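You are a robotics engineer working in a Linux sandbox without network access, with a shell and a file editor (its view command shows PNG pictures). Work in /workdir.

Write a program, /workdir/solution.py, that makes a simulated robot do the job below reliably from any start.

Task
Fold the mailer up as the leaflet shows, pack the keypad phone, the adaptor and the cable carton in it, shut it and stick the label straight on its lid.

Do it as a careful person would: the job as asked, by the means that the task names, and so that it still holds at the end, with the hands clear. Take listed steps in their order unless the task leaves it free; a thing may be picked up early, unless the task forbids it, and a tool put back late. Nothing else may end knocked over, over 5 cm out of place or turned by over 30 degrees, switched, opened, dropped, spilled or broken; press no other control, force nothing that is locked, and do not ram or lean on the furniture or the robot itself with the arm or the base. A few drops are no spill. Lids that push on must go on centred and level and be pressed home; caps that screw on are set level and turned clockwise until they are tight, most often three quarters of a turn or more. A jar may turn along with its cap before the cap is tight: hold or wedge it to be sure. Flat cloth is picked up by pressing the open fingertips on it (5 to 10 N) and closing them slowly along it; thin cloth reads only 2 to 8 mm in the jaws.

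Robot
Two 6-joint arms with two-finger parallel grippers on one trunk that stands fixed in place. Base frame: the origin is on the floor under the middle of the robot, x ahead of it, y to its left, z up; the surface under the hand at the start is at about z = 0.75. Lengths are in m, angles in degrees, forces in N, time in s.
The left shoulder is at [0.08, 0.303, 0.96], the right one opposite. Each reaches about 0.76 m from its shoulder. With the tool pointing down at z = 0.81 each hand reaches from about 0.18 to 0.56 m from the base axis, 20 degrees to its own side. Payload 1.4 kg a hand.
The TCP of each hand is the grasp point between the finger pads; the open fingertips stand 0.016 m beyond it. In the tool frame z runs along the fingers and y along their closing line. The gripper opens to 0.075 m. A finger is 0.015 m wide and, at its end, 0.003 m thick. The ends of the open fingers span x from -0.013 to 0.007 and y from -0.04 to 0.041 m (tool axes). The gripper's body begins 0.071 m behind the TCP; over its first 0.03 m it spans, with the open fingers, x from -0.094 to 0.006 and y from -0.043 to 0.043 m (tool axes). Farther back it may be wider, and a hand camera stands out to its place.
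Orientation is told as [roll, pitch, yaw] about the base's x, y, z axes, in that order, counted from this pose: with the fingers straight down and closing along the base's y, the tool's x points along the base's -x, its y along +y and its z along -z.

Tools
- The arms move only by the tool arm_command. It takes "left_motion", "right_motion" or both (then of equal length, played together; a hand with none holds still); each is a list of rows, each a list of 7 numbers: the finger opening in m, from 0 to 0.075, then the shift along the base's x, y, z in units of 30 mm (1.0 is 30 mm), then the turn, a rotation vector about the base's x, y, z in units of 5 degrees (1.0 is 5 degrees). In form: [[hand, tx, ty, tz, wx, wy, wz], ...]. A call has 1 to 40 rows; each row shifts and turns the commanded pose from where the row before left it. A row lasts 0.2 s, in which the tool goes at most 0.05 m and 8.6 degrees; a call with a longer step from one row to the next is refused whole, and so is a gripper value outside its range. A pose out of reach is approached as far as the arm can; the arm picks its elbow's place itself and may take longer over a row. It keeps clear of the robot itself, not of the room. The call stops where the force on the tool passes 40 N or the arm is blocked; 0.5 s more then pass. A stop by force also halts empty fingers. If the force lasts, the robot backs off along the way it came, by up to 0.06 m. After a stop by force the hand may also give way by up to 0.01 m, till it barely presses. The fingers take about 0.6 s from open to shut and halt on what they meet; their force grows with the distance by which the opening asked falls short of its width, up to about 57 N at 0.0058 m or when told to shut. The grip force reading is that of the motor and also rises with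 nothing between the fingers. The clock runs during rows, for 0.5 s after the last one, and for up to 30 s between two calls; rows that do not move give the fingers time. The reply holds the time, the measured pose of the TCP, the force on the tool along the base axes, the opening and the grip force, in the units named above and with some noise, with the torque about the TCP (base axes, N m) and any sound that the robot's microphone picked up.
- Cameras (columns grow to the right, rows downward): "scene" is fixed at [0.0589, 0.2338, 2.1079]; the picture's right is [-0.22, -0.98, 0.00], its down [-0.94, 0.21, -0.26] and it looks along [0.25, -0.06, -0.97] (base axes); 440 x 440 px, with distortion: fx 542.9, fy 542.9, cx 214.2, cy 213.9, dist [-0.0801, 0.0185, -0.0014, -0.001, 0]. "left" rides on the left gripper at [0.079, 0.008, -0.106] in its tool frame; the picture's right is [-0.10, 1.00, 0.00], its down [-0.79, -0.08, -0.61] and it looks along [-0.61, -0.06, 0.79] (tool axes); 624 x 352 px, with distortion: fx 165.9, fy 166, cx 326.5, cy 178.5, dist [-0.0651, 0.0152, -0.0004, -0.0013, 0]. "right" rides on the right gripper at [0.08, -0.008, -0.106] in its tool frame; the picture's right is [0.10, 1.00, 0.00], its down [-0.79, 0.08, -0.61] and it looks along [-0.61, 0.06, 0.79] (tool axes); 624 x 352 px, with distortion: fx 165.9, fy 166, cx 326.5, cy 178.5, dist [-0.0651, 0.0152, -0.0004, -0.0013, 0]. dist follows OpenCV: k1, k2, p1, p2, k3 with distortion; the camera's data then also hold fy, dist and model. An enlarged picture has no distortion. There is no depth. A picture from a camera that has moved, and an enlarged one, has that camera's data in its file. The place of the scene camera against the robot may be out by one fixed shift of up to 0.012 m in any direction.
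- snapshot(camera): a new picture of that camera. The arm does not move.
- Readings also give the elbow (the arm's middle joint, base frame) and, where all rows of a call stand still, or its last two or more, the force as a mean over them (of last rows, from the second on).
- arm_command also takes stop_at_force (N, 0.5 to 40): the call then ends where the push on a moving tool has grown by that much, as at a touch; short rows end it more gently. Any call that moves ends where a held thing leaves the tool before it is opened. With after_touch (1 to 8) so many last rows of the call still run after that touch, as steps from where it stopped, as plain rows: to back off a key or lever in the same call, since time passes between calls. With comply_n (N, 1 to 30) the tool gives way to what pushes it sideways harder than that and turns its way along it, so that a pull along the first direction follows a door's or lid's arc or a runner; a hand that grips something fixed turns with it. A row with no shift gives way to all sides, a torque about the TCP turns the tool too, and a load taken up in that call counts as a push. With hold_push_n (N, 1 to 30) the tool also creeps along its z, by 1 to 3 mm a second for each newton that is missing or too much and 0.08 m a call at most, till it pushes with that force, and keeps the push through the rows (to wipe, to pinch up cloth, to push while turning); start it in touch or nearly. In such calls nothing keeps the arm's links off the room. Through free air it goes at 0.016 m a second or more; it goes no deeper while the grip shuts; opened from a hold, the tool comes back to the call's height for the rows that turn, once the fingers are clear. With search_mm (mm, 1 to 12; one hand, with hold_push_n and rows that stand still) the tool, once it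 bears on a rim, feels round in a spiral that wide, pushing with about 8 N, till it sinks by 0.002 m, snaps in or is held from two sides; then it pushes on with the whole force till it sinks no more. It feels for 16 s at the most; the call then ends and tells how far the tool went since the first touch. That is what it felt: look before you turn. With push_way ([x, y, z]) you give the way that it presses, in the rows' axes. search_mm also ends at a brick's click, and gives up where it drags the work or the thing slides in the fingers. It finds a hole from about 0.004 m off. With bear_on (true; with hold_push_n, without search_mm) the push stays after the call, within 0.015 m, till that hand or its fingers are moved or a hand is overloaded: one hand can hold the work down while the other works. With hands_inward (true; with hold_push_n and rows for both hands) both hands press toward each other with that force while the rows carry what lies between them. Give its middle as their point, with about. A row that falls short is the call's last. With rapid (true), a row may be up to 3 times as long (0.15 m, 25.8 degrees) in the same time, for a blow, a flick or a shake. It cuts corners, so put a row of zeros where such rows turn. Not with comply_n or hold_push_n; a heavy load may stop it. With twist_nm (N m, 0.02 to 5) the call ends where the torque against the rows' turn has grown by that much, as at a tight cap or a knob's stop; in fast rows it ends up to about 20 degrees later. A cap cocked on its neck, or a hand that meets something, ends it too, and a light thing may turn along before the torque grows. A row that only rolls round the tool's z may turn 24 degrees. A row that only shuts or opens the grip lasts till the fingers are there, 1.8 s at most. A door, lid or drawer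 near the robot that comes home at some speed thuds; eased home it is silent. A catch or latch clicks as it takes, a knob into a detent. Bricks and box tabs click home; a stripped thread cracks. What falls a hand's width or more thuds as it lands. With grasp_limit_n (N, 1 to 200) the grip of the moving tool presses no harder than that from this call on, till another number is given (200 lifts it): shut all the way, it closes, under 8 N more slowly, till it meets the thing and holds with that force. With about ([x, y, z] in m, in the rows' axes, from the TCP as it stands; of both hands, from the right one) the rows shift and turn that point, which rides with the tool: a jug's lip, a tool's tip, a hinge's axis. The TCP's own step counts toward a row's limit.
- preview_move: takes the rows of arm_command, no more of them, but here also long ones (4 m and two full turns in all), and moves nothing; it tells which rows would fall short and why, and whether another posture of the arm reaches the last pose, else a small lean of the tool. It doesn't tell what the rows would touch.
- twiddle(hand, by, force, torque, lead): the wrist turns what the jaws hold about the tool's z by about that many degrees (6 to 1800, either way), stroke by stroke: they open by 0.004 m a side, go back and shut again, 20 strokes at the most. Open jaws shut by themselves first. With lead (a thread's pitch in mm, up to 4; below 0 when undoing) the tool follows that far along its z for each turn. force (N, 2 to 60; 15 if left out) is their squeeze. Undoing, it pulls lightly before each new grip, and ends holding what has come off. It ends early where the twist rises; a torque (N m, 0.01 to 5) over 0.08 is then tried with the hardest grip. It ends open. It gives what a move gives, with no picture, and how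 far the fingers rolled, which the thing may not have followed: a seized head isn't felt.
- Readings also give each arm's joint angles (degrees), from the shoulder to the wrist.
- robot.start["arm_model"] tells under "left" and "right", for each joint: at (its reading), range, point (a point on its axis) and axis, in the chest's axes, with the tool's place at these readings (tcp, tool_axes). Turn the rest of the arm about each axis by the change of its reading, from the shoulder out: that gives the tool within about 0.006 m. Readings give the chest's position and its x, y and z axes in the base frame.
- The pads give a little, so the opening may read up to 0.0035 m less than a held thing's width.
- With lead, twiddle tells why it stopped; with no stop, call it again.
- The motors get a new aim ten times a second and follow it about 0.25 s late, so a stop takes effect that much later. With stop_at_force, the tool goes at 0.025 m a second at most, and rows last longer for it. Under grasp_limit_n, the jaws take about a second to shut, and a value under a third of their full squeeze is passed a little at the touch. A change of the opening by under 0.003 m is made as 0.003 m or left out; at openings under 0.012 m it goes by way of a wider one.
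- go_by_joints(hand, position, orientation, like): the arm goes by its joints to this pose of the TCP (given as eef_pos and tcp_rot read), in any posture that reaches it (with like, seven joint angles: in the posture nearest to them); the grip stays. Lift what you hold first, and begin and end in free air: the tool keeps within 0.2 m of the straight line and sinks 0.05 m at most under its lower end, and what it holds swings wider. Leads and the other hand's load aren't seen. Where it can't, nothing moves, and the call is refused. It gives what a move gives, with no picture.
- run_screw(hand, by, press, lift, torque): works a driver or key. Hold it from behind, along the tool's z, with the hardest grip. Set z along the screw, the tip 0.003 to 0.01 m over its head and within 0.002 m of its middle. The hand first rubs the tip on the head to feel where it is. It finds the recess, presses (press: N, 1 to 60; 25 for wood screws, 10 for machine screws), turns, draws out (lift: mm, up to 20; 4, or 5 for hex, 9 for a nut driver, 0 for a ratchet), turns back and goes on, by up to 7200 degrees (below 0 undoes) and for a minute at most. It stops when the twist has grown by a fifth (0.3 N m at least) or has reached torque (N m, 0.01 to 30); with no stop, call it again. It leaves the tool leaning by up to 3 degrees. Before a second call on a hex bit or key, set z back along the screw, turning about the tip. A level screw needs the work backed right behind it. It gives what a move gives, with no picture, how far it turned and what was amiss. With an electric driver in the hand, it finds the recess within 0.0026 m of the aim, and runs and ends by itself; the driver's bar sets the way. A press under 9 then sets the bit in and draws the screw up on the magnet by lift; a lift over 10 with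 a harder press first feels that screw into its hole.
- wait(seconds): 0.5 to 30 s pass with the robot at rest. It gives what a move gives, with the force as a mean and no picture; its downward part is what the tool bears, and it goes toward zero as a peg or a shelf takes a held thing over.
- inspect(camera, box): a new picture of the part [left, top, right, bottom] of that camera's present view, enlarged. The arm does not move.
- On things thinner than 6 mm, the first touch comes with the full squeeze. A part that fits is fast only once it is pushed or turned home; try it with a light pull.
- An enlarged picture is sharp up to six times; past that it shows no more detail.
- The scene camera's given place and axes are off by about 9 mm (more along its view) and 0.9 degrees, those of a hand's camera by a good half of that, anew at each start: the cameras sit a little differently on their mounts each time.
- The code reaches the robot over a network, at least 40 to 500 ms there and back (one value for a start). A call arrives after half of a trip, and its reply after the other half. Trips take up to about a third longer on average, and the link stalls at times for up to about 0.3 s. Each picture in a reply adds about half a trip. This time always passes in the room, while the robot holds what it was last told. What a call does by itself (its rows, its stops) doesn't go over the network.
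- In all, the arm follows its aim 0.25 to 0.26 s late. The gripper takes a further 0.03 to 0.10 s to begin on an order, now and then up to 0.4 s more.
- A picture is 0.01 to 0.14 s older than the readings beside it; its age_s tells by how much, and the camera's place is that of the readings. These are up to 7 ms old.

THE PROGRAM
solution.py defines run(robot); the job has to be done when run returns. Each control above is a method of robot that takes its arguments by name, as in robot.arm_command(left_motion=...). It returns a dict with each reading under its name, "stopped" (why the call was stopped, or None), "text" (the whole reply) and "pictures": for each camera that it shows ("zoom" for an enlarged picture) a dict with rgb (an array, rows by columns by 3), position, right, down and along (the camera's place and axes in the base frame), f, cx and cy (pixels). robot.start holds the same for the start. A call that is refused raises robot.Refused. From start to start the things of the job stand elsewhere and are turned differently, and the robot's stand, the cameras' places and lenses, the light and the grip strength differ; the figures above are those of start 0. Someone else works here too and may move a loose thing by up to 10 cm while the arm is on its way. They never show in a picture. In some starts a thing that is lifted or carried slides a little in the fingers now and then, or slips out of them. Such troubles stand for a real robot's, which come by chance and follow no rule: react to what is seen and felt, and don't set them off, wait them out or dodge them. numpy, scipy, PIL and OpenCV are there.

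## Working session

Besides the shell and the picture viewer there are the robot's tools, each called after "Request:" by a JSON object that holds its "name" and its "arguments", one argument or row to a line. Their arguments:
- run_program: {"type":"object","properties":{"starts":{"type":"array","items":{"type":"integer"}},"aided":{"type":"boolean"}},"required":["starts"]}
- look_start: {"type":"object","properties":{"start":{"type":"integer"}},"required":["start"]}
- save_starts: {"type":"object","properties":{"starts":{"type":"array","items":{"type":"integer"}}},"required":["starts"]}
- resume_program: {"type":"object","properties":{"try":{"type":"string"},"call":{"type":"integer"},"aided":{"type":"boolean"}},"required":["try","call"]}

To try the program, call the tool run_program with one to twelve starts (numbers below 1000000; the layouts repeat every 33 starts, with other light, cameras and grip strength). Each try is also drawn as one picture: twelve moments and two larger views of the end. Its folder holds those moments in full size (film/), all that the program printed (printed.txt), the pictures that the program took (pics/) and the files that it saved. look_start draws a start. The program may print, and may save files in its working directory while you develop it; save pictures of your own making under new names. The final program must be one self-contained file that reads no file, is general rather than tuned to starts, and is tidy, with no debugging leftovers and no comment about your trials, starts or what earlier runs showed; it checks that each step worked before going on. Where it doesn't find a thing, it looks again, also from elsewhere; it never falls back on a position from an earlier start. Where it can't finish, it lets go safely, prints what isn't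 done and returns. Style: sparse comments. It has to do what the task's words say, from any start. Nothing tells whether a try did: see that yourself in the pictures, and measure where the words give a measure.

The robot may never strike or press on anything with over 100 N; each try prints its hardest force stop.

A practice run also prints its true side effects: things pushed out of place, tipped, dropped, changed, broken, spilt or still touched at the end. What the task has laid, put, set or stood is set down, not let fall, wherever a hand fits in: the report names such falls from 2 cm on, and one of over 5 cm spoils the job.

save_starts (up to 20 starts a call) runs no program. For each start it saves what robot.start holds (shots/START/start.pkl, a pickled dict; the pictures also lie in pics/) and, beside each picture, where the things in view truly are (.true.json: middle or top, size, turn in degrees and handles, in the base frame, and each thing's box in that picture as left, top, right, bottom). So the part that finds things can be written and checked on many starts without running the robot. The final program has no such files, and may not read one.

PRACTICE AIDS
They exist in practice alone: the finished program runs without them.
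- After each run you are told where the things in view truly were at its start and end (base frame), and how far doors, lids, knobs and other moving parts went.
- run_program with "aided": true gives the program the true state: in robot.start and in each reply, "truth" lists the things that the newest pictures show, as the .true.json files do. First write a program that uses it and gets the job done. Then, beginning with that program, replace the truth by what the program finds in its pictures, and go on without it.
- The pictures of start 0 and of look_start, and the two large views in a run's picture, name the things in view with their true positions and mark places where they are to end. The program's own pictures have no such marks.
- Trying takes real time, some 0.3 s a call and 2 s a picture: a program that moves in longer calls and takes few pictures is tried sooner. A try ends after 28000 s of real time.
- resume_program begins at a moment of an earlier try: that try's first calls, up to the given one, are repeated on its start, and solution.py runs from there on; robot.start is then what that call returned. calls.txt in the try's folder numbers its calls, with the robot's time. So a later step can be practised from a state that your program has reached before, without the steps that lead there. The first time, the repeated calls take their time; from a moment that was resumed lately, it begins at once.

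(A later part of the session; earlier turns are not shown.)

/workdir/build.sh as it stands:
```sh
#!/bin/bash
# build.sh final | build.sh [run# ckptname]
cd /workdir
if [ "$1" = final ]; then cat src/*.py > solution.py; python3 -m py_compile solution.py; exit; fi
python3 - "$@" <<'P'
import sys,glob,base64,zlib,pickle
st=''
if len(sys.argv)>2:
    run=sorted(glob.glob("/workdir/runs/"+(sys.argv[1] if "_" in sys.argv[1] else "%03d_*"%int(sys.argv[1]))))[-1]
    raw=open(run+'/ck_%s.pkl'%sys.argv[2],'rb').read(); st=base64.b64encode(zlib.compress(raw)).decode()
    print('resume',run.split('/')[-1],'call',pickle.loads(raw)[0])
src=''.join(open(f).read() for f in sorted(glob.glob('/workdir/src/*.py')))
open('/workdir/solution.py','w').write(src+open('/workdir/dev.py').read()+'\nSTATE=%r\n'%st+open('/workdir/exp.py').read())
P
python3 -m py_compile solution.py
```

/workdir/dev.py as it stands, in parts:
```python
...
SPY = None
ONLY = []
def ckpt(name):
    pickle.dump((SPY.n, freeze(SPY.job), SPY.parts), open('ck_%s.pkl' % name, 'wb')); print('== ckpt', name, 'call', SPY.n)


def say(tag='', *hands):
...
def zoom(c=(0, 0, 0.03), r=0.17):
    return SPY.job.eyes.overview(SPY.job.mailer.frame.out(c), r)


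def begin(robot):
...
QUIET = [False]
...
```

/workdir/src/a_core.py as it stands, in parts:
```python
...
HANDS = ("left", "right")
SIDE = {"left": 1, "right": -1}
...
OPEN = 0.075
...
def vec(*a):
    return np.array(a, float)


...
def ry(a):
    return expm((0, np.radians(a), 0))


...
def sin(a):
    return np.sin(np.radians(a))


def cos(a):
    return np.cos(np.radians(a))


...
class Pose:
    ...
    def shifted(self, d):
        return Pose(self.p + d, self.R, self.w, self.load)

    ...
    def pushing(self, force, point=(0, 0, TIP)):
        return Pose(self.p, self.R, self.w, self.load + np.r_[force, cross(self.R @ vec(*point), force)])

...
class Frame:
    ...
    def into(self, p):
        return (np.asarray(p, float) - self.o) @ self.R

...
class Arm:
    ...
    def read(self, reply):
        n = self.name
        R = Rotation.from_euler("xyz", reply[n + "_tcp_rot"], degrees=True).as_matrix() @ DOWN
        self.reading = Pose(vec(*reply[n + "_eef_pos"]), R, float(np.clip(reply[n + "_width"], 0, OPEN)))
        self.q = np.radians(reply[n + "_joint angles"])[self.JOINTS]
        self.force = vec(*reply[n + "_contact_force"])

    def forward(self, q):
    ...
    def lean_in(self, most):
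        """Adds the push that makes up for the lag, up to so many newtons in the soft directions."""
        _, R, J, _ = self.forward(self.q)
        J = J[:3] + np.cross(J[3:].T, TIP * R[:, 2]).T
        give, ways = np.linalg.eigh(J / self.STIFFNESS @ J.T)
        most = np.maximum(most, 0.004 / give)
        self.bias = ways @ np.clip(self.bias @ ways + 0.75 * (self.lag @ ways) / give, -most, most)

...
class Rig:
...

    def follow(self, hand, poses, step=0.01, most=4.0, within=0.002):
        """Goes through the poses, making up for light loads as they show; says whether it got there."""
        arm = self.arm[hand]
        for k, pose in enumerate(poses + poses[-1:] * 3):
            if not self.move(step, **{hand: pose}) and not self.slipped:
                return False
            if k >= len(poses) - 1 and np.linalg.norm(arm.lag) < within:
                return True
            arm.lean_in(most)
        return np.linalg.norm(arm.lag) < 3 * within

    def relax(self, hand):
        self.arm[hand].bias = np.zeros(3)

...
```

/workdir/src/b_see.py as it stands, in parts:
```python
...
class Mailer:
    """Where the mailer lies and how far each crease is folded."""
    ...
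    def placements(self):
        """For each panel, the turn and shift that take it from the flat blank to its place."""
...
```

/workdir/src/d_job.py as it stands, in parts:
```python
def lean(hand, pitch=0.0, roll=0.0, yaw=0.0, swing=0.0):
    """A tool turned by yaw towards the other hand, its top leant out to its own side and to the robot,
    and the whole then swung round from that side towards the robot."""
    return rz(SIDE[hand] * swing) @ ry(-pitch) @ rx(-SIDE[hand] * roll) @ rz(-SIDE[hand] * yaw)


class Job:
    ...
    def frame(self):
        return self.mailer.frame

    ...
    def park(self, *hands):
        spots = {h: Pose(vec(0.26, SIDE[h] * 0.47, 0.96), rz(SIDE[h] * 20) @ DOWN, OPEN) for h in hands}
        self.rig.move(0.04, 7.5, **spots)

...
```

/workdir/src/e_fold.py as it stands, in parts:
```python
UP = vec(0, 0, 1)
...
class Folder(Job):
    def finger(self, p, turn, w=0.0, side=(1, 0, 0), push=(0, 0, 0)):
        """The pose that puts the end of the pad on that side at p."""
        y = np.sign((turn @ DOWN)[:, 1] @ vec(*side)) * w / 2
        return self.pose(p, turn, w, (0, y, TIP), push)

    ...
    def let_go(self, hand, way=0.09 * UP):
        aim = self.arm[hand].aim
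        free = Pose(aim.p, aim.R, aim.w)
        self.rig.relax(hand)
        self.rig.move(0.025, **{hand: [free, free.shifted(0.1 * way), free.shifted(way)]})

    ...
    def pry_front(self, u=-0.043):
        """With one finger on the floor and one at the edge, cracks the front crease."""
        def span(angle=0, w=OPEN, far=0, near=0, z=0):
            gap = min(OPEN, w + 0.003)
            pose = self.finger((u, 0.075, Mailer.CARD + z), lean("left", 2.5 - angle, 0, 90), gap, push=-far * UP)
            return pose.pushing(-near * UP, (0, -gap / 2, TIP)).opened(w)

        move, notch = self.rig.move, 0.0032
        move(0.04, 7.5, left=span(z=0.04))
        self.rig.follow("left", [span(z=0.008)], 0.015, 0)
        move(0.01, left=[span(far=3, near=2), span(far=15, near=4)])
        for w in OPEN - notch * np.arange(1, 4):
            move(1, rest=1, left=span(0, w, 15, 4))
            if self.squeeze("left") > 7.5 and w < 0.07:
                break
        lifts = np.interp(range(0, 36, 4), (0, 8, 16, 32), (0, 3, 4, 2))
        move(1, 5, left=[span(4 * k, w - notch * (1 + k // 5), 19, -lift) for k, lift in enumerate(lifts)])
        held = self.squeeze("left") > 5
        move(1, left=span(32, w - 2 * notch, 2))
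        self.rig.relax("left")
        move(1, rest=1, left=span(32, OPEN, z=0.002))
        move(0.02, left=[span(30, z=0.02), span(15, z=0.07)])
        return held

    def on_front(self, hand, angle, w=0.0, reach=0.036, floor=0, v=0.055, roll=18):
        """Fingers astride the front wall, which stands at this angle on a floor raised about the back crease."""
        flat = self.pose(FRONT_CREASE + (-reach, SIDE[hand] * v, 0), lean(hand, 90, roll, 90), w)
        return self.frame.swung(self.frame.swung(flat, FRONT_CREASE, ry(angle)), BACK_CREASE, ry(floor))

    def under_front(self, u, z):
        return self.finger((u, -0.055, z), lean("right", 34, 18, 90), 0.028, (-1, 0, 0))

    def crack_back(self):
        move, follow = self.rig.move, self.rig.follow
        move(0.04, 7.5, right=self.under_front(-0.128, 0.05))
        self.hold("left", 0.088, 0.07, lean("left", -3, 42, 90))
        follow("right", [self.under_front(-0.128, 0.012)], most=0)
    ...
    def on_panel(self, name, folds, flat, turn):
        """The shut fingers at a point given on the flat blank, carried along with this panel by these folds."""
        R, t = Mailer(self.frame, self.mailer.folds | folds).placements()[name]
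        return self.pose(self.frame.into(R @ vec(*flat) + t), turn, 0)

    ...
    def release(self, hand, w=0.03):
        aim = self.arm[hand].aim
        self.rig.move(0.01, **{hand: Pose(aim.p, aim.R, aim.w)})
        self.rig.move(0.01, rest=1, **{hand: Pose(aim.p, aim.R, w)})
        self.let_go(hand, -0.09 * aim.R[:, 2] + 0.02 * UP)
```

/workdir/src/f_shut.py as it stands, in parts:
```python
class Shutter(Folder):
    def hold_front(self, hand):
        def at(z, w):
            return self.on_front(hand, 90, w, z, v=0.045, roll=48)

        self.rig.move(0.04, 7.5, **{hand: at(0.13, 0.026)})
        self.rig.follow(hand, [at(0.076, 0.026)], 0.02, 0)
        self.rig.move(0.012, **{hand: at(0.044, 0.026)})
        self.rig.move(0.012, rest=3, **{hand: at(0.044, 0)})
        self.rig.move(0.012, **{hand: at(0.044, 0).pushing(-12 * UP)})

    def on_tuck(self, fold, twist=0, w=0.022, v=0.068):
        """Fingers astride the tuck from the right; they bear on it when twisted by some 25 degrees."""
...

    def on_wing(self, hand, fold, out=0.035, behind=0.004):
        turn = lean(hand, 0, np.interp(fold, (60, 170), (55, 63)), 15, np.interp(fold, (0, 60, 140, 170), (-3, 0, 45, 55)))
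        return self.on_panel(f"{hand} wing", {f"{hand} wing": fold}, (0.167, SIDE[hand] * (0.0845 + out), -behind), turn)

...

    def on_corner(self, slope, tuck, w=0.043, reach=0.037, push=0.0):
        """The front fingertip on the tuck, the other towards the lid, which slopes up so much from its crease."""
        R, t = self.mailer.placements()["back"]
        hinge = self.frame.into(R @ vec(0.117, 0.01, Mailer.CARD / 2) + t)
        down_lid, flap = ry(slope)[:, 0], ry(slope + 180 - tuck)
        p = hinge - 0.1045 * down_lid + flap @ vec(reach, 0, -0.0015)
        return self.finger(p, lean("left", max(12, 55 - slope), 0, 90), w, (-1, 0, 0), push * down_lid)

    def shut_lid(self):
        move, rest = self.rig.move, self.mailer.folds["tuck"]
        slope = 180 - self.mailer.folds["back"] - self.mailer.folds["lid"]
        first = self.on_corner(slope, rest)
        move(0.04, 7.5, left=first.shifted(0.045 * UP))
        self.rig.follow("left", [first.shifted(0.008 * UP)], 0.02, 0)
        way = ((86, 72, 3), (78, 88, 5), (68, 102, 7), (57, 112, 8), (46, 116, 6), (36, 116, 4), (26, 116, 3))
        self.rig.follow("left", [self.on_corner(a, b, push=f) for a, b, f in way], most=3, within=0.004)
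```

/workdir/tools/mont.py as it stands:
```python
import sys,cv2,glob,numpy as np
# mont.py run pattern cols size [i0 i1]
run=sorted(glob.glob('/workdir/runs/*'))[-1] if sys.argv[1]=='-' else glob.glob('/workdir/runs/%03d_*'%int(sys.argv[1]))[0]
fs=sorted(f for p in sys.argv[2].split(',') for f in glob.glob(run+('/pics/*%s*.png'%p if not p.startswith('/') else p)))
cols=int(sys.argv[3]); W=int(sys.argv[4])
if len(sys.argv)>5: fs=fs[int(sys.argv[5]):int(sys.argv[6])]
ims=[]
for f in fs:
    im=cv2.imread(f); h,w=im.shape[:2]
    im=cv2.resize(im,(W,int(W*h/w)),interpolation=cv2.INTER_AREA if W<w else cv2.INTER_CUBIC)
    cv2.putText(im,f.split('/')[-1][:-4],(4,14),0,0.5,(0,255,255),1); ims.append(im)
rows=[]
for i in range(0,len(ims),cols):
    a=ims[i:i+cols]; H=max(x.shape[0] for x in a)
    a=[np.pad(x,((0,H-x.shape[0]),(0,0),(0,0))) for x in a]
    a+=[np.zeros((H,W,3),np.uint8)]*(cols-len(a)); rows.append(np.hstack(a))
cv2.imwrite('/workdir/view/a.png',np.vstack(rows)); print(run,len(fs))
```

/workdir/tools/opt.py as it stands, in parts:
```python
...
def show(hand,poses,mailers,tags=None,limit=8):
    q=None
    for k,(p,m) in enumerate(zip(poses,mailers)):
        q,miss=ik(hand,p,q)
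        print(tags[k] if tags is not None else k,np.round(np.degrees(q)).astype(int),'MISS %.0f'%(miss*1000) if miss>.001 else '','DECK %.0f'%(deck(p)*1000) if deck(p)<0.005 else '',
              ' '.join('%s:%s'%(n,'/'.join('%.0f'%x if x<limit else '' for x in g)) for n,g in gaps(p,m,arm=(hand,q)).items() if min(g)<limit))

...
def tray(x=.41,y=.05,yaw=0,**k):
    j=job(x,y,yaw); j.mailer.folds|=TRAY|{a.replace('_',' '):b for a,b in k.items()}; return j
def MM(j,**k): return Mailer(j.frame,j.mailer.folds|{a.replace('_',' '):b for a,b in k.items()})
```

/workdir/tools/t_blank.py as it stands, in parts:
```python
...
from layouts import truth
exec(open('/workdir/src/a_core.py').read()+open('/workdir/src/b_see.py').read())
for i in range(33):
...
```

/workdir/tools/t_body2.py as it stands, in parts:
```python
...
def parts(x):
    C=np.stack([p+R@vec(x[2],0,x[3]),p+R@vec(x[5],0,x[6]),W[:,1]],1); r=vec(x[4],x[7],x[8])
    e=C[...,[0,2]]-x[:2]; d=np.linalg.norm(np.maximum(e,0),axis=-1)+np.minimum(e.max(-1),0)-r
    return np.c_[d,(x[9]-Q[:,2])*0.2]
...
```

View /workdir/view/a.png

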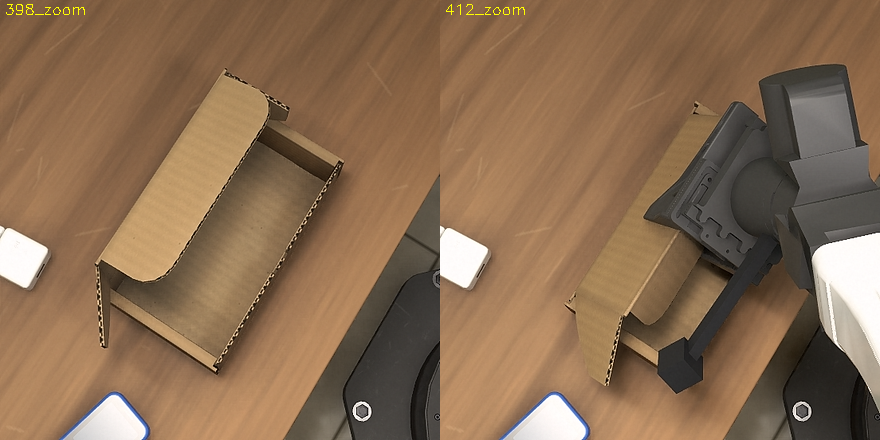

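```bash
cd /workdir; ls -l --time-style=full-iso runs/064_start22 runs/064_start22/pics runs/063_start22 | cut -c30-; for d in runs/03[5-9]* runs/0[456]*; do echo $d $(stat -c %y $d/solution.py | cut -c12-19) $(stat -c %y $d/printed.txt | cut -c12-19) $(stat -c %y $d/film.png | cut -c12-19) $(wc -l < $d/calls.txt) $(tail -1 $d/calls.txt); done
```

```text
876 1970-01-01 00:00:00.000000000 +0000 calls.txt
057 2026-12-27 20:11:18.604934957 +0000 ck_tuck.pkl
011 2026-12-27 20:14:04.619767131 +0000 ck_wings.pkl
096 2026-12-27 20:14:33.120793537 +0000 film
081 1970-01-01 00:00:00.000000000 +0000 film.png
096 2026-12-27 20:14:05.656514830 +0000 pics
714 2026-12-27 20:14:05.880794760 +0000 printed.txt
079 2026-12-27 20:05:49.799687385 +0000 solution.py



72 1970-01-01 00:00:00.000000000 +0000 calls.txt
38 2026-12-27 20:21:57.311883044 +0000 ck_cup.pkl
65 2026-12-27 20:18:13.295042657 +0000 ck_tuck.pkl
41 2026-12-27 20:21:19.015048841 +0000 ck_wings.pkl
96 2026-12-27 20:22:46.428771383 +0000 film
16 1970-01-01 00:00:00.000000000 +0000 film.png
96 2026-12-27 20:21:57.272244815 +0000 pics
13 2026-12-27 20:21:57.311883044 +0000 printed.txt
39 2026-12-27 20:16:20.232677929 +0000 solution.py



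98 1970-01-01 00:00:00.000000000 +0000 398_zoom.json
20 1970-01-01 00:00:00.000000000 +0000 398_zoom.png
98 1970-01-01 00:00:00.000000000 +0000 412_zoom.json
59 1970-01-01 00:00:00.000000000 +0000 412_zoom.png
runs/035_start22 16:28:05 16:31:22 00:00:00 103 103 193.3 s inspect
runs/036_start22 16:50:03 16:55:34 00:00:00 112 112 197.1 s inspect
runs/037_start22 16:57:08 17:03:11 00:00:00 113 113 203.3 s inspect
runs/038_start22 17:05:24 17:09:52 00:00:00 92 92 164.9 s arm_command
runs/039_start22 17:12:08 17:12:52 00:00:00 78 78 120.2 s arm_command
runs/040_start22 17:22:20 17:25:20 00:00:00 120 120 203.3 s inspect
runs/041_start22 17:32:43 17:35:56 00:00:00 117 117 200.8 s inspect
runs/042_start22 17:37:13 17:40:18 00:00:00 128 128 218.8 s inspect
runs/043_start22 17:54:42 17:55:59 00:00:00 121 121 199.6 s inspect
runs/044_start22 17:58:21 18:00:08 00:00:00 128 128 223.7 s inspect
runs/045_start22 18:01:16 18:03:20 00:00:00 132 132 227.6 s inspect
runs/046_start22 18:06:13 18:09:44 00:00:00 161 161 285.9 s inspect
runs/047_start22 18:12:05 18:18:48 00:00:00 188 188 332.6 s inspect
runs/048_start22 18:21:50 18:24:12 00:00:00 134 134 232.9 s inspect
runs/049_start22 18:25:04 18:27:42 00:00:00 136 136 235.9 s inspect
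runs/050_start22 18:29:30 18:32:08 00:00:00 133 133 232.1 s inspect
runs/051_start22 18:33:27 18:41:02 00:00:00 186 186 334.4 s inspect
runs/052_start22 18:44:19 18:49:44 00:00:00 185 185 330.7 s inspect
runs/053_start22 18:52:05 18:58:17 00:00:00 189 189 336.9 s inspect
runs/054_start22 19:04:32 19:09:27 00:00:00 177 177 313.1 s inspect
runs/055_start22 19:10:38 19:13:12 00:00:00 166 166 292.6 s arm_command
runs/056_start22 19:15:44 19:20:02 00:00:00 182 182 336.7 s wait
runs/057_start22 19:21:52 19:26:51 00:00:00 236 236 421.9 s inspect
runs/058_start22 19:30:06 19:35:33 00:00:00 240 240 423.1 s inspect
runs/059_start22 19:37:00 19:42:40 00:00:00 248 248 423.6 s snapshot
runs/060_start22 19:45:05 19:46:44 00:00:00 245 245 434.7 s arm_command
runs/061_start22 19:48:14 19:48:56 00:00:00 241 241 425.5 s wait
runs/062_start22 19:50:23 19:53:55 00:00:00 279 279 488.8 s inspect
runs/063_start22 20:05:49 20:14:05 00:00:00 341 341 602.0 s inspect
runs/064_start22 20:16:20 20:21:57 00:00:00 353 353 623.3 s inspect
```

```bash
cd /workdir; for d in runs/00* runs/01[0-6]*; do echo $d $(stat -c %y $d/solution.py | cut -c12-19) $(stat -c %y $d/printed.txt | cut -c12-19) $(stat -c %y $d/film | cut -c12-19) $(wc -l < $d/calls.txt) $(tail -1 $d/calls.txt); done; nproc; ps aux | head -20
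```

```text
runs/003_start3 13:43:04 13:43:12 13:43:19 7 7 3.1 s inspect
runs/004_start16 13:44:07 13:44:09 13:44:23 11 11 4.2 s inspect
runs/005_start16 13:46:42 13:46:43 13:46:50
runs/006_start16 13:47:23 13:48:19 13:48:30 44 44 42.3 s snapshot
runs/007_start16 13:50:27 13:51:28 13:51:58 29 29 34.2 s snapshot
runs/008_start13 13:53:49 13:55:10 13:55:44 36 36 34.6 s inspect
runs/009_start22 13:56:47 13:57:45 13:58:19 26 26 27.7 s snapshot
runs/010_start22 13:59:07 14:00:04 14:00:35 20 20 30.2 s snapshot
runs/011_start22 14:01:59 14:02:55 14:03:24 20 20 31.8 s snapshot
runs/012_start22 14:04:23 14:05:26 14:06:01 20 20 33.7 s snapshot
runs/013_start22 14:06:53 14:08:15 14:08:48 23 23 38.9 s snapshot
runs/014_start22 14:09:40 14:13:02 14:13:38 39 39 93.1 s snapshot
runs/015_start13 14:17:36 14:17:37 14:20:36 90 90 114.6 s snapshot
runs/015_start22 14:17:34 14:17:34 14:20:38 90 90 120.1 s snapshot
runs/016_start22 14:56:09 15:00:18 15:00:44 79 79 129.5 s arm_command
2
USER       PID %CPU %MEM    VSZ   RSS TTY      STAT START   TIME COMMAND
root         1  0.2  0.3  65716 13408 ?        S<Ll 13:32   1:04 /process_api --firecracker-init --addr 0.0.0.0:2024 --max-ws-buffer-size 32768 --block-local-connections --log-vsock-port 5002 --control-vsock-port 5001 --listen-vsock-port 2024 --tcp-readiness-only --auth-required
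root         2  0.0  0.0      0     0 ?        S    13:32   0:00 [kthreadd]
root         3  0.0  0.0      0     0 ?        S    13:32   0:00 [pool_workqueue_release]
root         4  0.0  0.0      0     0 ?        I<   13:32   0:00 [kworker/R-rcu_gp]
root         5  0.0  0.0      0     0 ?        I<   13:32   0:00 [kworker/R-sync_wq]
root         6  0.0  0.0      0     0 ?        I<   13:32   0:00 [kworker/R-kvfree_rcu_reclaim]
root         7  0.0  0.0      0     0 ?        I<   13:32   0:00 [kworker/R-slub_flushwq]
root         8  0.0  0.0      0     0 ?        I<   13:32   0:00 [kworker/R-netns]
root        10  0.0  0.0      0     0 ?        I<   13:32   0:00 [kworker/0:0H-kblockd]
root        13  0.0  0.0      0     0 ?        I<   13:32   0:00 [kworker/R-mm_percpu_wq]
root        14  0.0  0.0      0     0 ?        S    13:32   0:00 [ksoftirqd/0]
root        15  0.0  0.0      0     0 ?        I    13:32   0:01 [rcu_preempt]
root        16  0.0  0.0      0     0 ?        S    13:32   0:00 [rcu_exp_par_gp_kthread_worker/0]
root        17  0.0  0.0      0     0 ?        S    13:32   0:00 [rcu_exp_gp_kthread_worker]
root        18  0.0  0.0      0     0 ?        S    13:32   0:00 [migration/0]
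root        19  0.0  0.0      0     0 ?        I<   13:32   0:00 [kworker/R-vmap_drain]
root        20  0.0  0.0      0     0 ?        I<   13:32   0:00 [kworker/R-vmap_drain_helpers]
root        21  0.0  0.0      0     0 ?        S    13:32   0:00 [cpuhp/0]
root        22  0.0  0.0      0     0 ?        S    13:32   0:00 [cpuhp/1]bash: runs/005_start16/calls.txt: No such file or directory
tail: cannot open 'runs/005_start16/calls.txt' for reading: No such file or directory
```

```bash
cd /workdir
python3 - <<'E'
s=open('src/f_shut.py').read()
a=s.index('    def on_wing'); b=s.index('    def on_corner')
s=s[:a]+'''    def on_wing(self, hand, fold, out=0.037, behind=0.004, push=0.0):
        turn = lean(hand, 0, np.interp(fold, (60, 170), (55, 63)), 15, np.interp(fold, (0, 60, 140, 170), (-3, 0, 45, 55)))
        pose = self.on_panel(f"{hand} wing", {f"{hand} wing": fold}, (0.171, SIDE[hand] * (0.0845 + out), -behind), turn)
        return pose.pushing(self.frame.R @ vec(-cos(fold), -SIDE[hand] * sin(fold), 0) * push)

    def fold_wing(self, hand):
        move = self.rig.move
        move(0.04, 7.5, **{hand: self.on_wing(hand, 0, 0.085, 0.02).shifted(0.03 * UP)})
        move(0.02, **{hand: self.on_wing(hand, 0, behind=0.018)})
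        sweep = ((12, 2.5), (35, 3.5), (62, 2.5), (90, 2), (120, 2), (150, 2), (175, 2.5), (192, 3))
        self.rig.follow(hand, [self.on_wing(hand, a, push=f) for a, f in sweep], most=3, within=0.008)
        self.rig.relax(hand)
        move(0.015, **{hand: [self.on_wing(hand, a) for a in (150, 125, 100, 75)] + [self.on_wing(hand, 70, behind=0.05)]})
        self.mailer.folds[f"{hand} wing"] = 92

'''+s[b:]
s=s.replace("pushing(-12 * UP)})\n\n    def on_tuck","pushing(-17 * UP)})\n\n    def on_tuck")
s=s.replace("way = ((86, 72, 3), (78, 88, 5), (68, 102, 7), (57, 112, 8), (46, 116, 6), (36, 116, 4), (26, 116, 3))","way = ((86, 72, 1), (78, 88, 2), (68, 102, 3), (57, 112, 3), (46, 116, 3), (36, 116, 2), (26, 116, 2))")
s+='''        self.rig.relax("left")

    def on_top(self, slope, w=0.0, push=0.0, lift=0.0):
        """The rear fingertip on the lid."""
        R, t = self.mailer.placements()["back"]
        hinge = self.frame.into(R @ vec(0.117, 0.01, Mailer.CARD / 2) + t)
        p = hinge + ry(slope) @ vec(-0.072, 0, 0.0015 + lift)
        return self.finger(p, lean("left", 30, 0, 90), w, (1, 0, 0), -push * ry(slope)[:, 2])

    def press_lid(self):
        move = self.rig.move
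        move(0.006, left=self.on_top(25, OPEN, 2))
        self.rig.follow("left", [self.on_top(a, OPEN, f) for a, f in ((16, 3), (8, 4), (0, 8))], most=3, within=0.004)
        self.rig.relax("left")
        move(0.01, rest=2, left=self.on_top(-1, OPEN, 14))
        self.let_go("left")
'''
open('src/f_shut.py','w').write(s)
E
cat > exp.py <<'E'
def run(robot):
    j=begin(robot); ONLY[:]=['lid','tuck','back wall']
    j.rig.move(left=j.on_front('left',90,0,.044,v=.045,roll=48).pushing(-17*UP))
    j.fold_wing('right'); QUIET[0]=1; j.park('right'); j.release('left',0.026); j.park('left')
    j.hold_front('right'); QUIET[0]=0; j.fold_wing('left'); QUIET[0]=1; j.park('left'); j.release('right',0.026); j.park('right'); zoom((0,0,.08)); ckpt('wings')
    if min(SPY.parts['mailer %s lid wing'%h]['now'] for h in HANDS)<80: return
    QUIET[0]=0; j.mailer.folds|={'back':89,'lid':0,'tuck':SPY.parts['mailer tuck flap']['now']}
    j.shut_lid(); ckpt('cup'); j.press_lid(); j.park('left'); zoom(); say('end'); ckpt('shut')
E
./build.sh 64 tuck
```

```text
resume 064_start22 call 296
```

Request:
{"name": "resume_program", "arguments": {
  "try": "064_start22",
  "call": 296,
  "aided": true
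}}

```text
start 22: the program ran to its end; ended at 609 s after 46 calls; force stops 0; side effects: none; picture: runs/065_start22/film.png
truly, at the start (base frame, m): mailer middle [0.383, -0.005, 0.751], turned -96.0 degrees; keypad phone middle [0.407, 0.303, 0.758], turned 165.0 degrees; mailer inside top [0.387, -0.005, 0.753], turned -96.0 degrees; adaptor middle [0.557, 0.204, 0.761], turned -84.0 degrees; cable carton middle [0.68, 0.129, 0.759], turned 166.0 degrees; label middle [0.544, -0.313, 0.825], turned -106.0 degrees; mailer right front ear middle [0.287, -0.111, 0.751], turned to -0.0 degrees (shut 90.0, open 0.0); mailer right outer wall middle [0.369, -0.132, 0.751], turned to -0.0 degrees (shut 90.0, open 0.0); mailer right wall top middle [0.365, -0.166, 0.751], turned to 0.0 degrees (shut 90.0, open 0.0); mailer front wall middle [0.299, 0.005, 0.751], turned to -0.0 degrees (shut 90.0, open 0.0); mailer right inner wall middle [0.361, -0.2, 0.751], turned to 0.0 degrees (shut 90.0, open 0.0); mailer right back ear middle [0.454, -0.13, 0.751], turned to 0.0 degrees (shut 90.0, open 0.0); mailer back wall middle [0.468, -0.014, 0.751], turned to -0.0 degrees (shut 90.0, open 0.0); mailer left front ear middle [0.313, 0.12, 0.751], turned to -0.0 degrees (shut 90.0, open 0.0); mailer left wall top middle [0.401, 0.157, 0.751], turned to 0.0 degrees (shut 90.0, open 0.0); mailer left inner wall middle [0.405, 0.191, 0.751], turned to 0.0 degrees (shut 90.0, open 0.0)
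truly, at the end (base frame, m): mailer middle [0.412, 0.089, 0.751], turned -90.0 degrees; keypad phone middle [0.407, 0.303, 0.758], turned 165.0 degrees; mailer inside top [0.416, 0.089, 0.753], turned -90.0 degrees; adaptor middle [0.557, 0.204, 0.761], turned -84.0 degrees; cable carton middle [0.68, 0.129, 0.759], turned 166.0 degrees; label middle [0.544, -0.313, 0.825], turned -106.0 degrees; blue lead middle [0.403, 0.513, 0.752]; green lead middle [0.403, 0.401, 0.752]; blue plug middle [0.511, 0.489, 0.755], turned -90.0 degrees; green plug middle [0.512, 0.425, 0.756], turned -90.0 degrees; blue plug middle [0.51, 0.537, 0.754], turned -90.0 degrees; green plug middle [0.512, 0.377, 0.756], turned -90.0 degrees; mailer left lid wing middle [0.448, 0.191, 0.866], turned to 38.1 degrees (shut 90.0, open 0.0); yellow plug middle [0.514, 0.599, 0.755], turned -90.0 degrees; mailer left wall top middle [0.412, 0.181, 0.815], turned to 84.4 degrees (shut 90.0, open 0.0); mailer left front ear middle [0.382, 0.181, 0.781], turned to 89.5 degrees (shut 90.0, open 0.0)
truly, parts that move: mailer right front ear turns from 90 (shut) to 0 (open) degrees: -0 at the start, -0 to 89.5 on the way, 89.5 at the end; mailer right outer wall turns from 90 (shut) to 0 (open) degrees: -0 at the start, -0 to 89.6 on the way, 89.6 at the end; mailer right wall top turns from 90 (shut) to 0 (open) degrees: 0 at the start, 0 to 83.7 on the way, 83.7 at the end; mailer front wall turns from 90 (shut) to 0 (open) degrees: -0 at the start, -0 to 91.2 on the way, 90.3 at the end; mailer right inner wall turns from 90 (shut) to 0 (open) degrees: 0 at the start, 0 to 95.8 on the way, 95.6 at the end; mailer right back ear turns from 90 (shut) to 0 (open) degrees: 0 at the start, 0 to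 0 on the way, 0 at the end; mailer back wall turns from 90 (shut) to 0 (open) degrees: -0 at the start, -0 to 91.2 on the way, 90.8 at the end; mailer left front ear turns from 90 (shut) to 0 (open) degrees: -0 at the start, -0 to 89.5 on the way, 89.5 at the end
297 run+2 L[-52 50 40] F[-1 2 22] w3 g57 m[17 0 2] 2 bw=90 llwg=2 l=2
298 fold_wing+2 R[85 -167 148] F[2 0 1] w0 m[17 0 2] 2 bw=90 llwg=2 l=2
299 fold_wing+3 R[83 -119 119] F[1 0 1] w0 m[17 0 2] 2 bw=90
300 follow+4 R[56 -120 115] F[5 -1 0] w0 m[16 -1 3] 1 t2 bw=91 rlwg=10
301 follow+4 R[44 -113 125] F[5 -1 0] w0 m[15 -2 4] 1 t2 bw=91 llwg=2 rlwg=15
302 follow+4 R[42 -109 123] F[5 -1 1] w0 m[14 -2 4] 0 t2 bw=91 llwg=2 rlwg=16
303 follow+4 R[40 -90 129] F[5 1 -1] w0 m[13 -2 4] 0 t3 llwg=2 l=13 rlwg=10
304 follow+4 R[42 -83 123] F[5 -5 2] w0 m[13 -2 3] 0 t2 l=14 rlwg=28 tf=60
305 follow+4 R[54 -77 114] F[2 -10 5] w0 m[15 0 1] 1 l=13 rlwg=56
306 follow+4 R[71 -74 114] F[-1 -11 5] w0 m[17 1 1] 2 l=5 rlwg=73 tf=58
307 follow+4 R[83 -73 113] F[-2 -8 4] w0 m[18 2 1] 3 rlwg=76 tf=58
308 follow+4 R[83 -72 115] F[1 -7 1] w0 m[18 2 1] 3 rlwg=77 tf=58
309 follow+4 R[82 -72 115] F[1 -5 1] w0 m[18 2 1] 3 rlwg=76 tf=58
310 follow+4 R[82 -72 115] F[2 -4 1] w0 m[18 2 2] 3 rlwg=76 tf=58
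311 fold_wing+7 R[45 -144 118] F[-3 0 0] w0 m[12 -2 3] -1 t1 bw=91 llwg=2 rlwg=42
323 fold_wing+2 L[132 185 121] F[-2 -1 0] w0 m[10 -9 2] 0 t1 bw=91 llwg=2 l=2 rlwg=42
324 fold_wing+3 L[77 123 109] F[5 2 -1] w0 m[10 -9 2] 0 t1 bw=91 llwg=2 rlwg=42
325 follow+4 L[48 121 112] F[2 1 0] w0 m[10 -9 3] 0 t1 llwg=9 rlwg=42
326 follow+4 L[42 114 118] F[5 3 -1] w0 m[10 -9 3] 0 t2 llwg=12 rlwg=42
327 follow+4 L[40 108 122] F[4 2 0] w0 m[10 -9 4] 0 t2 llwg=13 rlwg=42
328 follow+4 L[39 95 125] F[4 2 0] w0 m[10 -9 4] 0 t2 llwg=10 rlwg=42
329 follow+4 L[41 84 124] F[4 4 0] w0 m[12 -11 3] -1 t2 llwg=30 l=12
330 follow+4 L[50 74 123] F[4 10 1] w0 m[13 -13 2] -2 t1 llwg=52 l=11
331 follow+4 L[68 68 122] F[0 10 4] w0 m[15 -16 1] -4 llwg=68 l=5
332 follow+4 L[77 66 119] F[-2 8 3] w0 m[15 -16 1] -4 llwg=70 l=2
333 follow+4 L[77 66 119] F[-2 8 3] w0 m[15 -17 1] -4 llwg=70 l=2
334 follow+4 L[77 66 119] F[-2 7 3] w0 m[15 -17 1] -4 llwg=70 l=2
335 follow+4 L[77 66 119] F[-2 8 4] w0 m[15 -17 1] -4 llwg=70 l=2
336 fold_wing+7 L[41 147 117] F[-3 -1 0] w0 m[9 -12 2] 0 t1 bw=91 llwg=38 rlwg=41
== ckpt wings call 342
```

```bash
cd /workdir
python3 - <<'E'
s=open('src/a_core.py').read()
a=s.index('    def follow'); b=s.index('    def relax')
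s=s[:a]+'''    def follow(self, hand, poses, step=0.01, most=4.0, within=0.002, gate=1.0):
        """Goes through the poses, making up for light loads as they show; says whether it got there."""
        arm = self.arm[hand]
        for pose in poses:
            for _ in range(4):
                if not self.move(step, **{hand: pose}) and not self.slipped:
                    return False
                lag = np.linalg.norm(arm.lag)
                if pose is poses[-1] and lag < within:
                    return True
                arm.lean_in(most)
                if pose is not poses[-1] and lag < gate:
                    break
        return lag < 3 * within

'''+s[b:]
open('src/a_core.py','w').write(s)
s=open('src/f_shut.py').read()
s=s.replace("(0, 60, 140, 170), (-3, 0, 45, 55)","(20, 70, 140, 170), (22, 10, 45, 55)")
a=s.index('        move(0.04, 7.5, **{hand: self.on_wing(hand, 0, 0.085'); b=s.index('        self.rig.relax(hand)\n        move(0.015, **{hand: [self.on_wing')
s=s[:a]+'''        move(0.04, 7.5, **{hand: self.on_wing(hand, 0, 0.085, 0.02).shifted(0.03 * UP)})
        move(0.02, **{hand: self.on_wing(hand, 0, 0.04, 0.03)})
        sweep = ((12, 3), (36, 3), (62, 2), (90, 1.5), (120, 1.5), (150, 1.5), (175, 2), (190, 3))
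        self.rig.follow(hand, [self.on_wing(hand, a, push=f) for a, f in sweep], most=5, within=0.012, gate=0.011)
'''+s[b:]
s=s.replace("out=0.037, behind","out=0.038, behind").replace("(0.171, SIDE","(0.168, SIDE")
open('src/f_shut.py','w').write(s)
E
cat > /tmp/t.py <<'E'
exec(open('/workdir/tools/opt.py').read())
for y in (0,.12):
  j=tray(.41,y)
  for h in HANDS:
    show(h,[j.on_wing(h,0,.085,.02),j.on_wing(h,0,.04,.03)]+[j.on_wing(h,a) for a in (12,36,62)],[MM(j,tuck=60,**{h+'_wing':a}) for a in (0,0,12,36,62)],None,12)
E
python3 /tmp/t.py; sed -i "s/^    j.rig.move(left=j.on_front.*/    j.rig.move(left=j.on_front('left',90,0,.044,v=.045,roll=48).pushing(-15*UP))/" exp.py; ./build.sh 64 tuck
```

```text
0 [ -2  34 101  19  39  17]   
1 [  4  36 100  12  42  25]   
2 [  4  29 111   8  43  26]   lwing:-3/-6/
3 [  5  29 111  11  41  21]   lwing:-3/-1/
4 [  6  30 108  18  39  15]   lwing:-1/3/
0 [ -2  34 101  19  39  17]   
1 [  4  36 100  12  42  25]   
2 [  4  29 111   8  43  26]   rwing:-3/-6/
3 [  5  29 111  11  41  22]   rwing:-3/-1/
4 [  6  30 108  18  39  15]   rwing:-1/3/
0 [-18  43  84  47  35  -9]   
1 [-12  40  89  37  36   2]   
2 [-13  34 100  34  36   0]   lwing:-3/-6/
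3 [-13  34 100  39  35  -6]   lwing:-3/-1/
4 [-11  36  97  46  35 -13]   lwing:-1/3/
0 [ 14  35 103   2  48  37]   
1 [19 39 97  1 52 42]   
2 [ 21  33 107  -4  53  43]   rwing:-3/-6/
3 [ 22  32 107  -2  51  40]   rwing:-3/-1/
4 [ 23  34 104   3  48  36]   rwing:-1/3/
resume 064_start22 call 296
```

Request:
{"name": "resume_program", "arguments": {
  "try": "064_start22",
  "call": 296,
  "aided": true
}}

```text
start 22: the program ran to its end; ended at 619 s after 58 calls; force stops 0; side effects: none; picture: runs/066_start22/film.png
truly, at the start (base frame, m): mailer middle [0.383, -0.005, 0.751], turned -96.0 degrees; keypad phone middle [0.407, 0.303, 0.758], turned 165.0 degrees; mailer inside top [0.387, -0.005, 0.753], turned -96.0 degrees; adaptor middle [0.557, 0.204, 0.761], turned -84.0 degrees; cable carton middle [0.68, 0.129, 0.759], turned 166.0 degrees; label middle [0.544, -0.313, 0.825], turned -106.0 degrees; mailer right front ear middle [0.287, -0.111, 0.751], turned to -0.0 degrees (shut 90.0, open 0.0); mailer right outer wall middle [0.369, -0.132, 0.751], turned to -0.0 degrees (shut 90.0, open 0.0); mailer right wall top middle [0.365, -0.166, 0.751], turned to 0.0 degrees (shut 90.0, open 0.0); mailer front wall middle [0.299, 0.005, 0.751], turned to -0.0 degrees (shut 90.0, open 0.0); mailer right inner wall middle [0.361, -0.2, 0.751], turned to 0.0 degrees (shut 90.0, open 0.0); mailer right back ear middle [0.454, -0.13, 0.751], turned to 0.0 degrees (shut 90.0, open 0.0); mailer back wall middle [0.468, -0.014, 0.751], turned to -0.0 degrees (shut 90.0, open 0.0); mailer left front ear middle [0.313, 0.12, 0.751], turned to -0.0 degrees (shut 90.0, open 0.0); mailer left wall top middle [0.401, 0.157, 0.751], turned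 to 0.0 degrees (shut 90.0, open 0.0); mailer left inner wall middle [0.405, 0.191, 0.751], turned to 0.0 degrees (shut 90.0, open 0.0)
truly, at the end (base frame, m): mailer middle [0.406, 0.091, 0.751], turned -90.0 degrees; keypad phone middle [0.407, 0.303, 0.758], turned 165.0 degrees; mailer inside top [0.41, 0.091, 0.753], turned -90.0 degrees; adaptor middle [0.557, 0.204, 0.761], turned -84.0 degrees; cable carton middle [0.68, 0.129, 0.759], turned 166.0 degrees; label middle [0.544, -0.313, 0.825], turned -106.0 degrees; blue lead middle [0.403, 0.513, 0.752]; green lead middle [0.403, 0.401, 0.752]; blue plug middle [0.511, 0.489, 0.755], turned -90.0 degrees; green plug middle [0.512, 0.425, 0.756], turned -90.0 degrees; blue plug middle [0.51, 0.537, 0.754], turned -90.0 degrees; green plug middle [0.512, 0.377, 0.756], turned -90.0 degrees; mailer left lid wing middle [0.438, 0.196, 0.865], turned to 31.5 degrees (shut 90.0, open 0.0); mailer left wall top middle [0.406, 0.184, 0.815], turned to 84.3 degrees (shut 90.0, open 0.0); mailer left outer wall middle [0.406, 0.187, 0.783], turned to 89.6 degrees (shut 90.0, open 0.0); mailer left inner wall middle [0.406, 0.18, 0.784], turned to 95.0 degrees (shut 90.0, open 0.0)
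truly, parts that move: mailer right front ear turns from 90 (shut) to 0 (open) degrees: -0 at the start, -0 to -0 on the way, -0 at the end; mailer right outer wall turns from 90 (shut) to 0 (open) degrees: -0 at the start, -0 to 89.6 on the way, 89.6 at the end; mailer right wall top turns from 90 (shut) to 0 (open) degrees: 0 at the start, 0 to 83.6 on the way, 83.6 at the end; mailer front wall turns from 90 (shut) to 0 (open) degrees: -0 at the start, -0 to 91.2 on the way, 90.3 at the end; mailer right inner wall turns from 90 (shut) to 0 (open) degrees: 0 at the start, 0 to 95.8 on the way, 95.7 at the end; mailer right back ear turns from 90 (shut) to 0 (open) degrees: 0 at the start, 0 to 0 on the way, 0 at the end; mailer back wall turns from 90 (shut) to 0 (open) degrees: -0 at the start, -0 to 91.2 on the way, 90.9 at the end; mailer left front ear turns from 90 (shut) to 0 (open) degrees: -0 at the start, -0 to -0 on the way, -0 at the end
-96 116] F[5 -2 0] w0 m[13 -3 4] 0 t3 llwg=2 l=12 rlwg=50
306 follow+5 R[5 -65 106] F[1 -1 -3] w0 m[13 -3 2] -1 t1 rlwg=111 tf=60
307 follow+5 R[17 -67 113] F[-1 -1 0] w0 m[13 -3 2] 0 t1 rlwg=115 tf=60
308 follow+5 R[40 -57 116] F[-1 -1 2] w0 m[13 -3 2] 0 l=-5 rlwg=141 tf=60
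309 follow+5 R[56 -48 119] F[-3 -2 1] w0 m[13 -3 2] 0 l=-6 rlwg=168 tf=60
310 follow+5 R[70 -49 123] F[-5 -2 2] w0 m[13 -3 1] 0 bw=86 l=-11 rlwg=172 tf=60
311 fold_wing+7 R[44 -144 116] F[-4 0 1] w0 m[13 -3 2] 0 bw=89 llwg=2 rlwg=93
323 fold_wing+2 L[81 173 141] F[-3 -1 1] w0 m[10 -7 2] 0 bw=89 llwg=2 rlwg=93
324 fold_wing+3 L[91 126 111] F[-1 0 2] w0 m[10 -7 2] 0 bw=89 llwg=2 rlwg=93
325 follow+5 L[47 120 106] F[3 1 0] w0 m[10 -7 3] 0 t2 bw=91 llwg=13 rlwg=93
326 follow+5 L[53 123 111] F[0 0 -1] w0 m[10 -7 3] 0 t2 bw=91 llwg=6 rlwg=93
327 follow+5 L[44 119 117] F[1 1 -1] w0 m[10 -7 4] 0 t2 bw=91 llwg=11 rlwg=93
328 follow+5 L[40 112 121] F[1 0 -1] w0 m[10 -7 4] 0 t2 bw=91 llwg=11 rlwg=93
329 follow+5 L[36 110 120] F[3 1 3] w0 m[10 -7 4] 0 t2 bw=91 llwg=15 rlwg=93
330 follow+5 L[34 91 125] F[7 2 0] w0 m[8 -6 4] 1 t3 llwg=13 l=14 rlwg=93
331 follow+5 L[28 90 121] F[4 1 2] w0 m[7 -6 4] 1 t3 llwg=13 l=17 rlwg=93
332 follow+5 L[32 82 119] F[4 6 1] w0 m[7 -6 4] 1 t3 llwg=24 l=17 rlwg=93
333 follow+5 L[32 81 118] F[3 9 3] w0 m[7 -6 4] 1 t3 llwg=24 l=17 rlwg=93
334 follow+5 L[32 78 118] F[3 10 3] w0 m[7 -6 4] 1 t3 llwg=24 l=17 rlwg=93
335 follow+5 L[33 76 119] F[4 10 2] w0 m[7 -7 4] 1 t3 llwg=24 l=17 rlwg=93
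336 follow+5 L[47 67 119] F[5 14 0] w0 m[10 -12 3] -1 t1 llwg=44 l=18 rlwg=93
337 follow+5 L[47 68 115] F[2 12 5] w0 m[10 -12 2] -1 llwg=42 l=20 rlwg=93
338 follow+5 L[47 67 115] F[3 11 4] w0 m[10 -12 2] -1 llwg=42 l=20 rlwg=93
339 follow+5 L[47 67 115] F[4 12 5] w0 m[10 -12 2] -1 llwg=42 l=20 rlwg=93
340 follow+5 L[60 62 114] F[2 13 6] w0 m[13 -16 1] -3 llwg=57 l=18 rlwg=93
341 follow+5 L[60 62 113] F[0 13 6] w0 m[13 -16 1] -3 llwg=57 l=18 rlwg=93
342 follow+5 L[60 62 113] F[2 11 6] w0 m[13 -16 1] -3 llwg=57 l=18 rlwg=93
343 follow+5 L[60 62 113] F[2 13 6] w0 m[13 -16 1] -3 llwg=57 l=18 rlwg=93
344 follow+5 L[68 60 108] F[1 10 3] w0 m[14 -16 1] -3 llwg=58 l=16 rlwg=93
345 follow+5 L[68 60 108] F[0 9 4] w0 m[14 -17 1] -3 llwg=57 l=16 rlwg=93
346 follow+5 L[68 59 108] F[0 10 3] w0 m[14 -17 1] -3 llwg=57 l=16 rlwg=93
347 follow+5 L[68 59 108] F[1 9 1] w0 m[14 -17 1] -3 llwg=57 l=16 rlwg=93
348 fold_wing+7 L[41 148 112] F[-3 -2 0] w0 m[8 -13 2] 0 bw=91 llwg=32 rlwg=92
== ckpt wings call 354
```

```bash
cd /workdir; head -12 runs/066_start22/printed.txt; ls runs/066_start22/film; python3 tools/mont.py 66 '/film/*.png' 4 400
```

```text
297 run+2 L[-52 50 40] F[-1 2 19] w2 g57 m[16 0 2] 2 t1 bw=90 llwg=2 l=2
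298 fold_wing+2 R[85 -168 142] F[0 0 1] w0 m[16 0 2] 2 t1 bw=90 llwg=2 l=2
299 fold_wing+3 R[94 -122 113] F[-1 0 0] w0 m[16 0 2] 2 t1 bw=90 llwg=2
300 follow+5 R[51 -121 106] F[3 -1 0] w0 m[15 -1 3] 1 t2 bw=91 llwg=2 rlwg=15
301 follow+5 R[46 -119 115] F[4 -2 -2] w0 m[15 -2 4] 1 t2 bw=91 llwg=2 rlwg=16
302 follow+5 R[42 -110 123] F[-1 -3 0] w0 m[14 -2 4] 0 t3 bw=91 llwg=2 rlwg=16
303 follow+5 R[37 -106 125] F[4 -1 1] w0 m[13 -2 4] 0 t3 bw=91 llwg=2 rlwg=18
304 follow+5 R[33 -106 122] F[3 -1 2] w0 m[13 -3 4] 0 t3 bw=91 llwg=2 rlwg=22
305 follow+5 R[28 -96 116] F[5 -2 0] w0 m[13 -3 4] 0 t3 llwg=2 l=12 rlwg=50
306 follow+5 R[5 -65 106] F[1 -1 -3] w0 m[13 -3 2] -1 t1 rlwg=111 tf=60
307 follow+5 R[17 -67 113] F[-1 -1 0] w0 m[13 -3 2] 0 t1 rlwg=115 tf=60
308 follow+5 R[40 -57 116] F[-1 -1 2] w0 m[13 -3 2] 0 l=-5 rlwg=141 tf=60
00_524s.png
01_524s.png
02_553s.png
03_553s.png
04_553s.png
05_583s.png
06_583s.png
07_615s.png
08_615s.png
09_615s.png
10_619s.png
11_619s.png
/workdir/runs/066_start22 12
```

View /workdir/view/a.png

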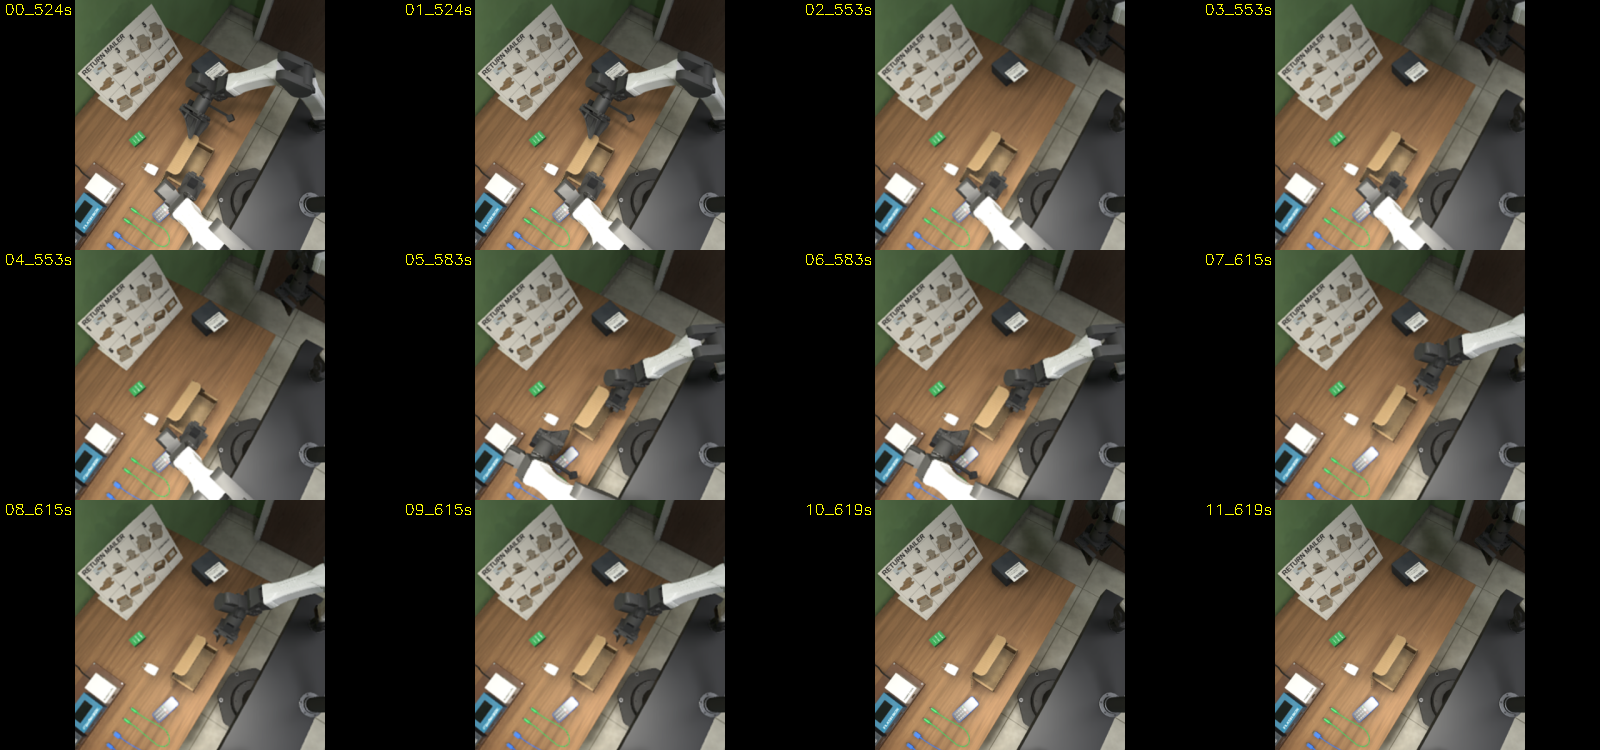

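```bash
cd /workdir
python3 - <<'E'
s=open('src/f_shut.py').read()
s=s.replace("behind=0.004, push=0.0):\n        turn","behind=0.004, push=0.0, give=0.0):\n        turn")
s=s.replace("return pose.pushing(self.frame.R @ vec(-cos(fold)","return pose.shifted(-give * self.frame.R[:, 0]).pushing(self.frame.R @ vec(-cos(fold)")
s=s.replace("sweep = ((12, 3), (36, 3), (62, 2), (90, 1.5), (120, 1.5), (150, 1.5), (175, 2), (190, 3))","sweep = ((15, 3, 0.014), (38, 3, 0.019), (65, 2, 0.015), (95, 1.5, 0.006), (125, 1.5, 0), (152, 1.5, 0), (175, 2, 0), (186, 3, 0))")
s=s.replace("[self.on_wing(hand, a, push=f) for a, f in sweep], most=5, within=0.012, gate=0.011","[self.on_wing(hand, a, push=f, give=g) for a, f, g in sweep], most=4, within=0.012, gate=0.012")
open('src/f_shut.py','w').write(s)
E
./build.sh 64 tuck
```

```text
resume 064_start22 call 296
```

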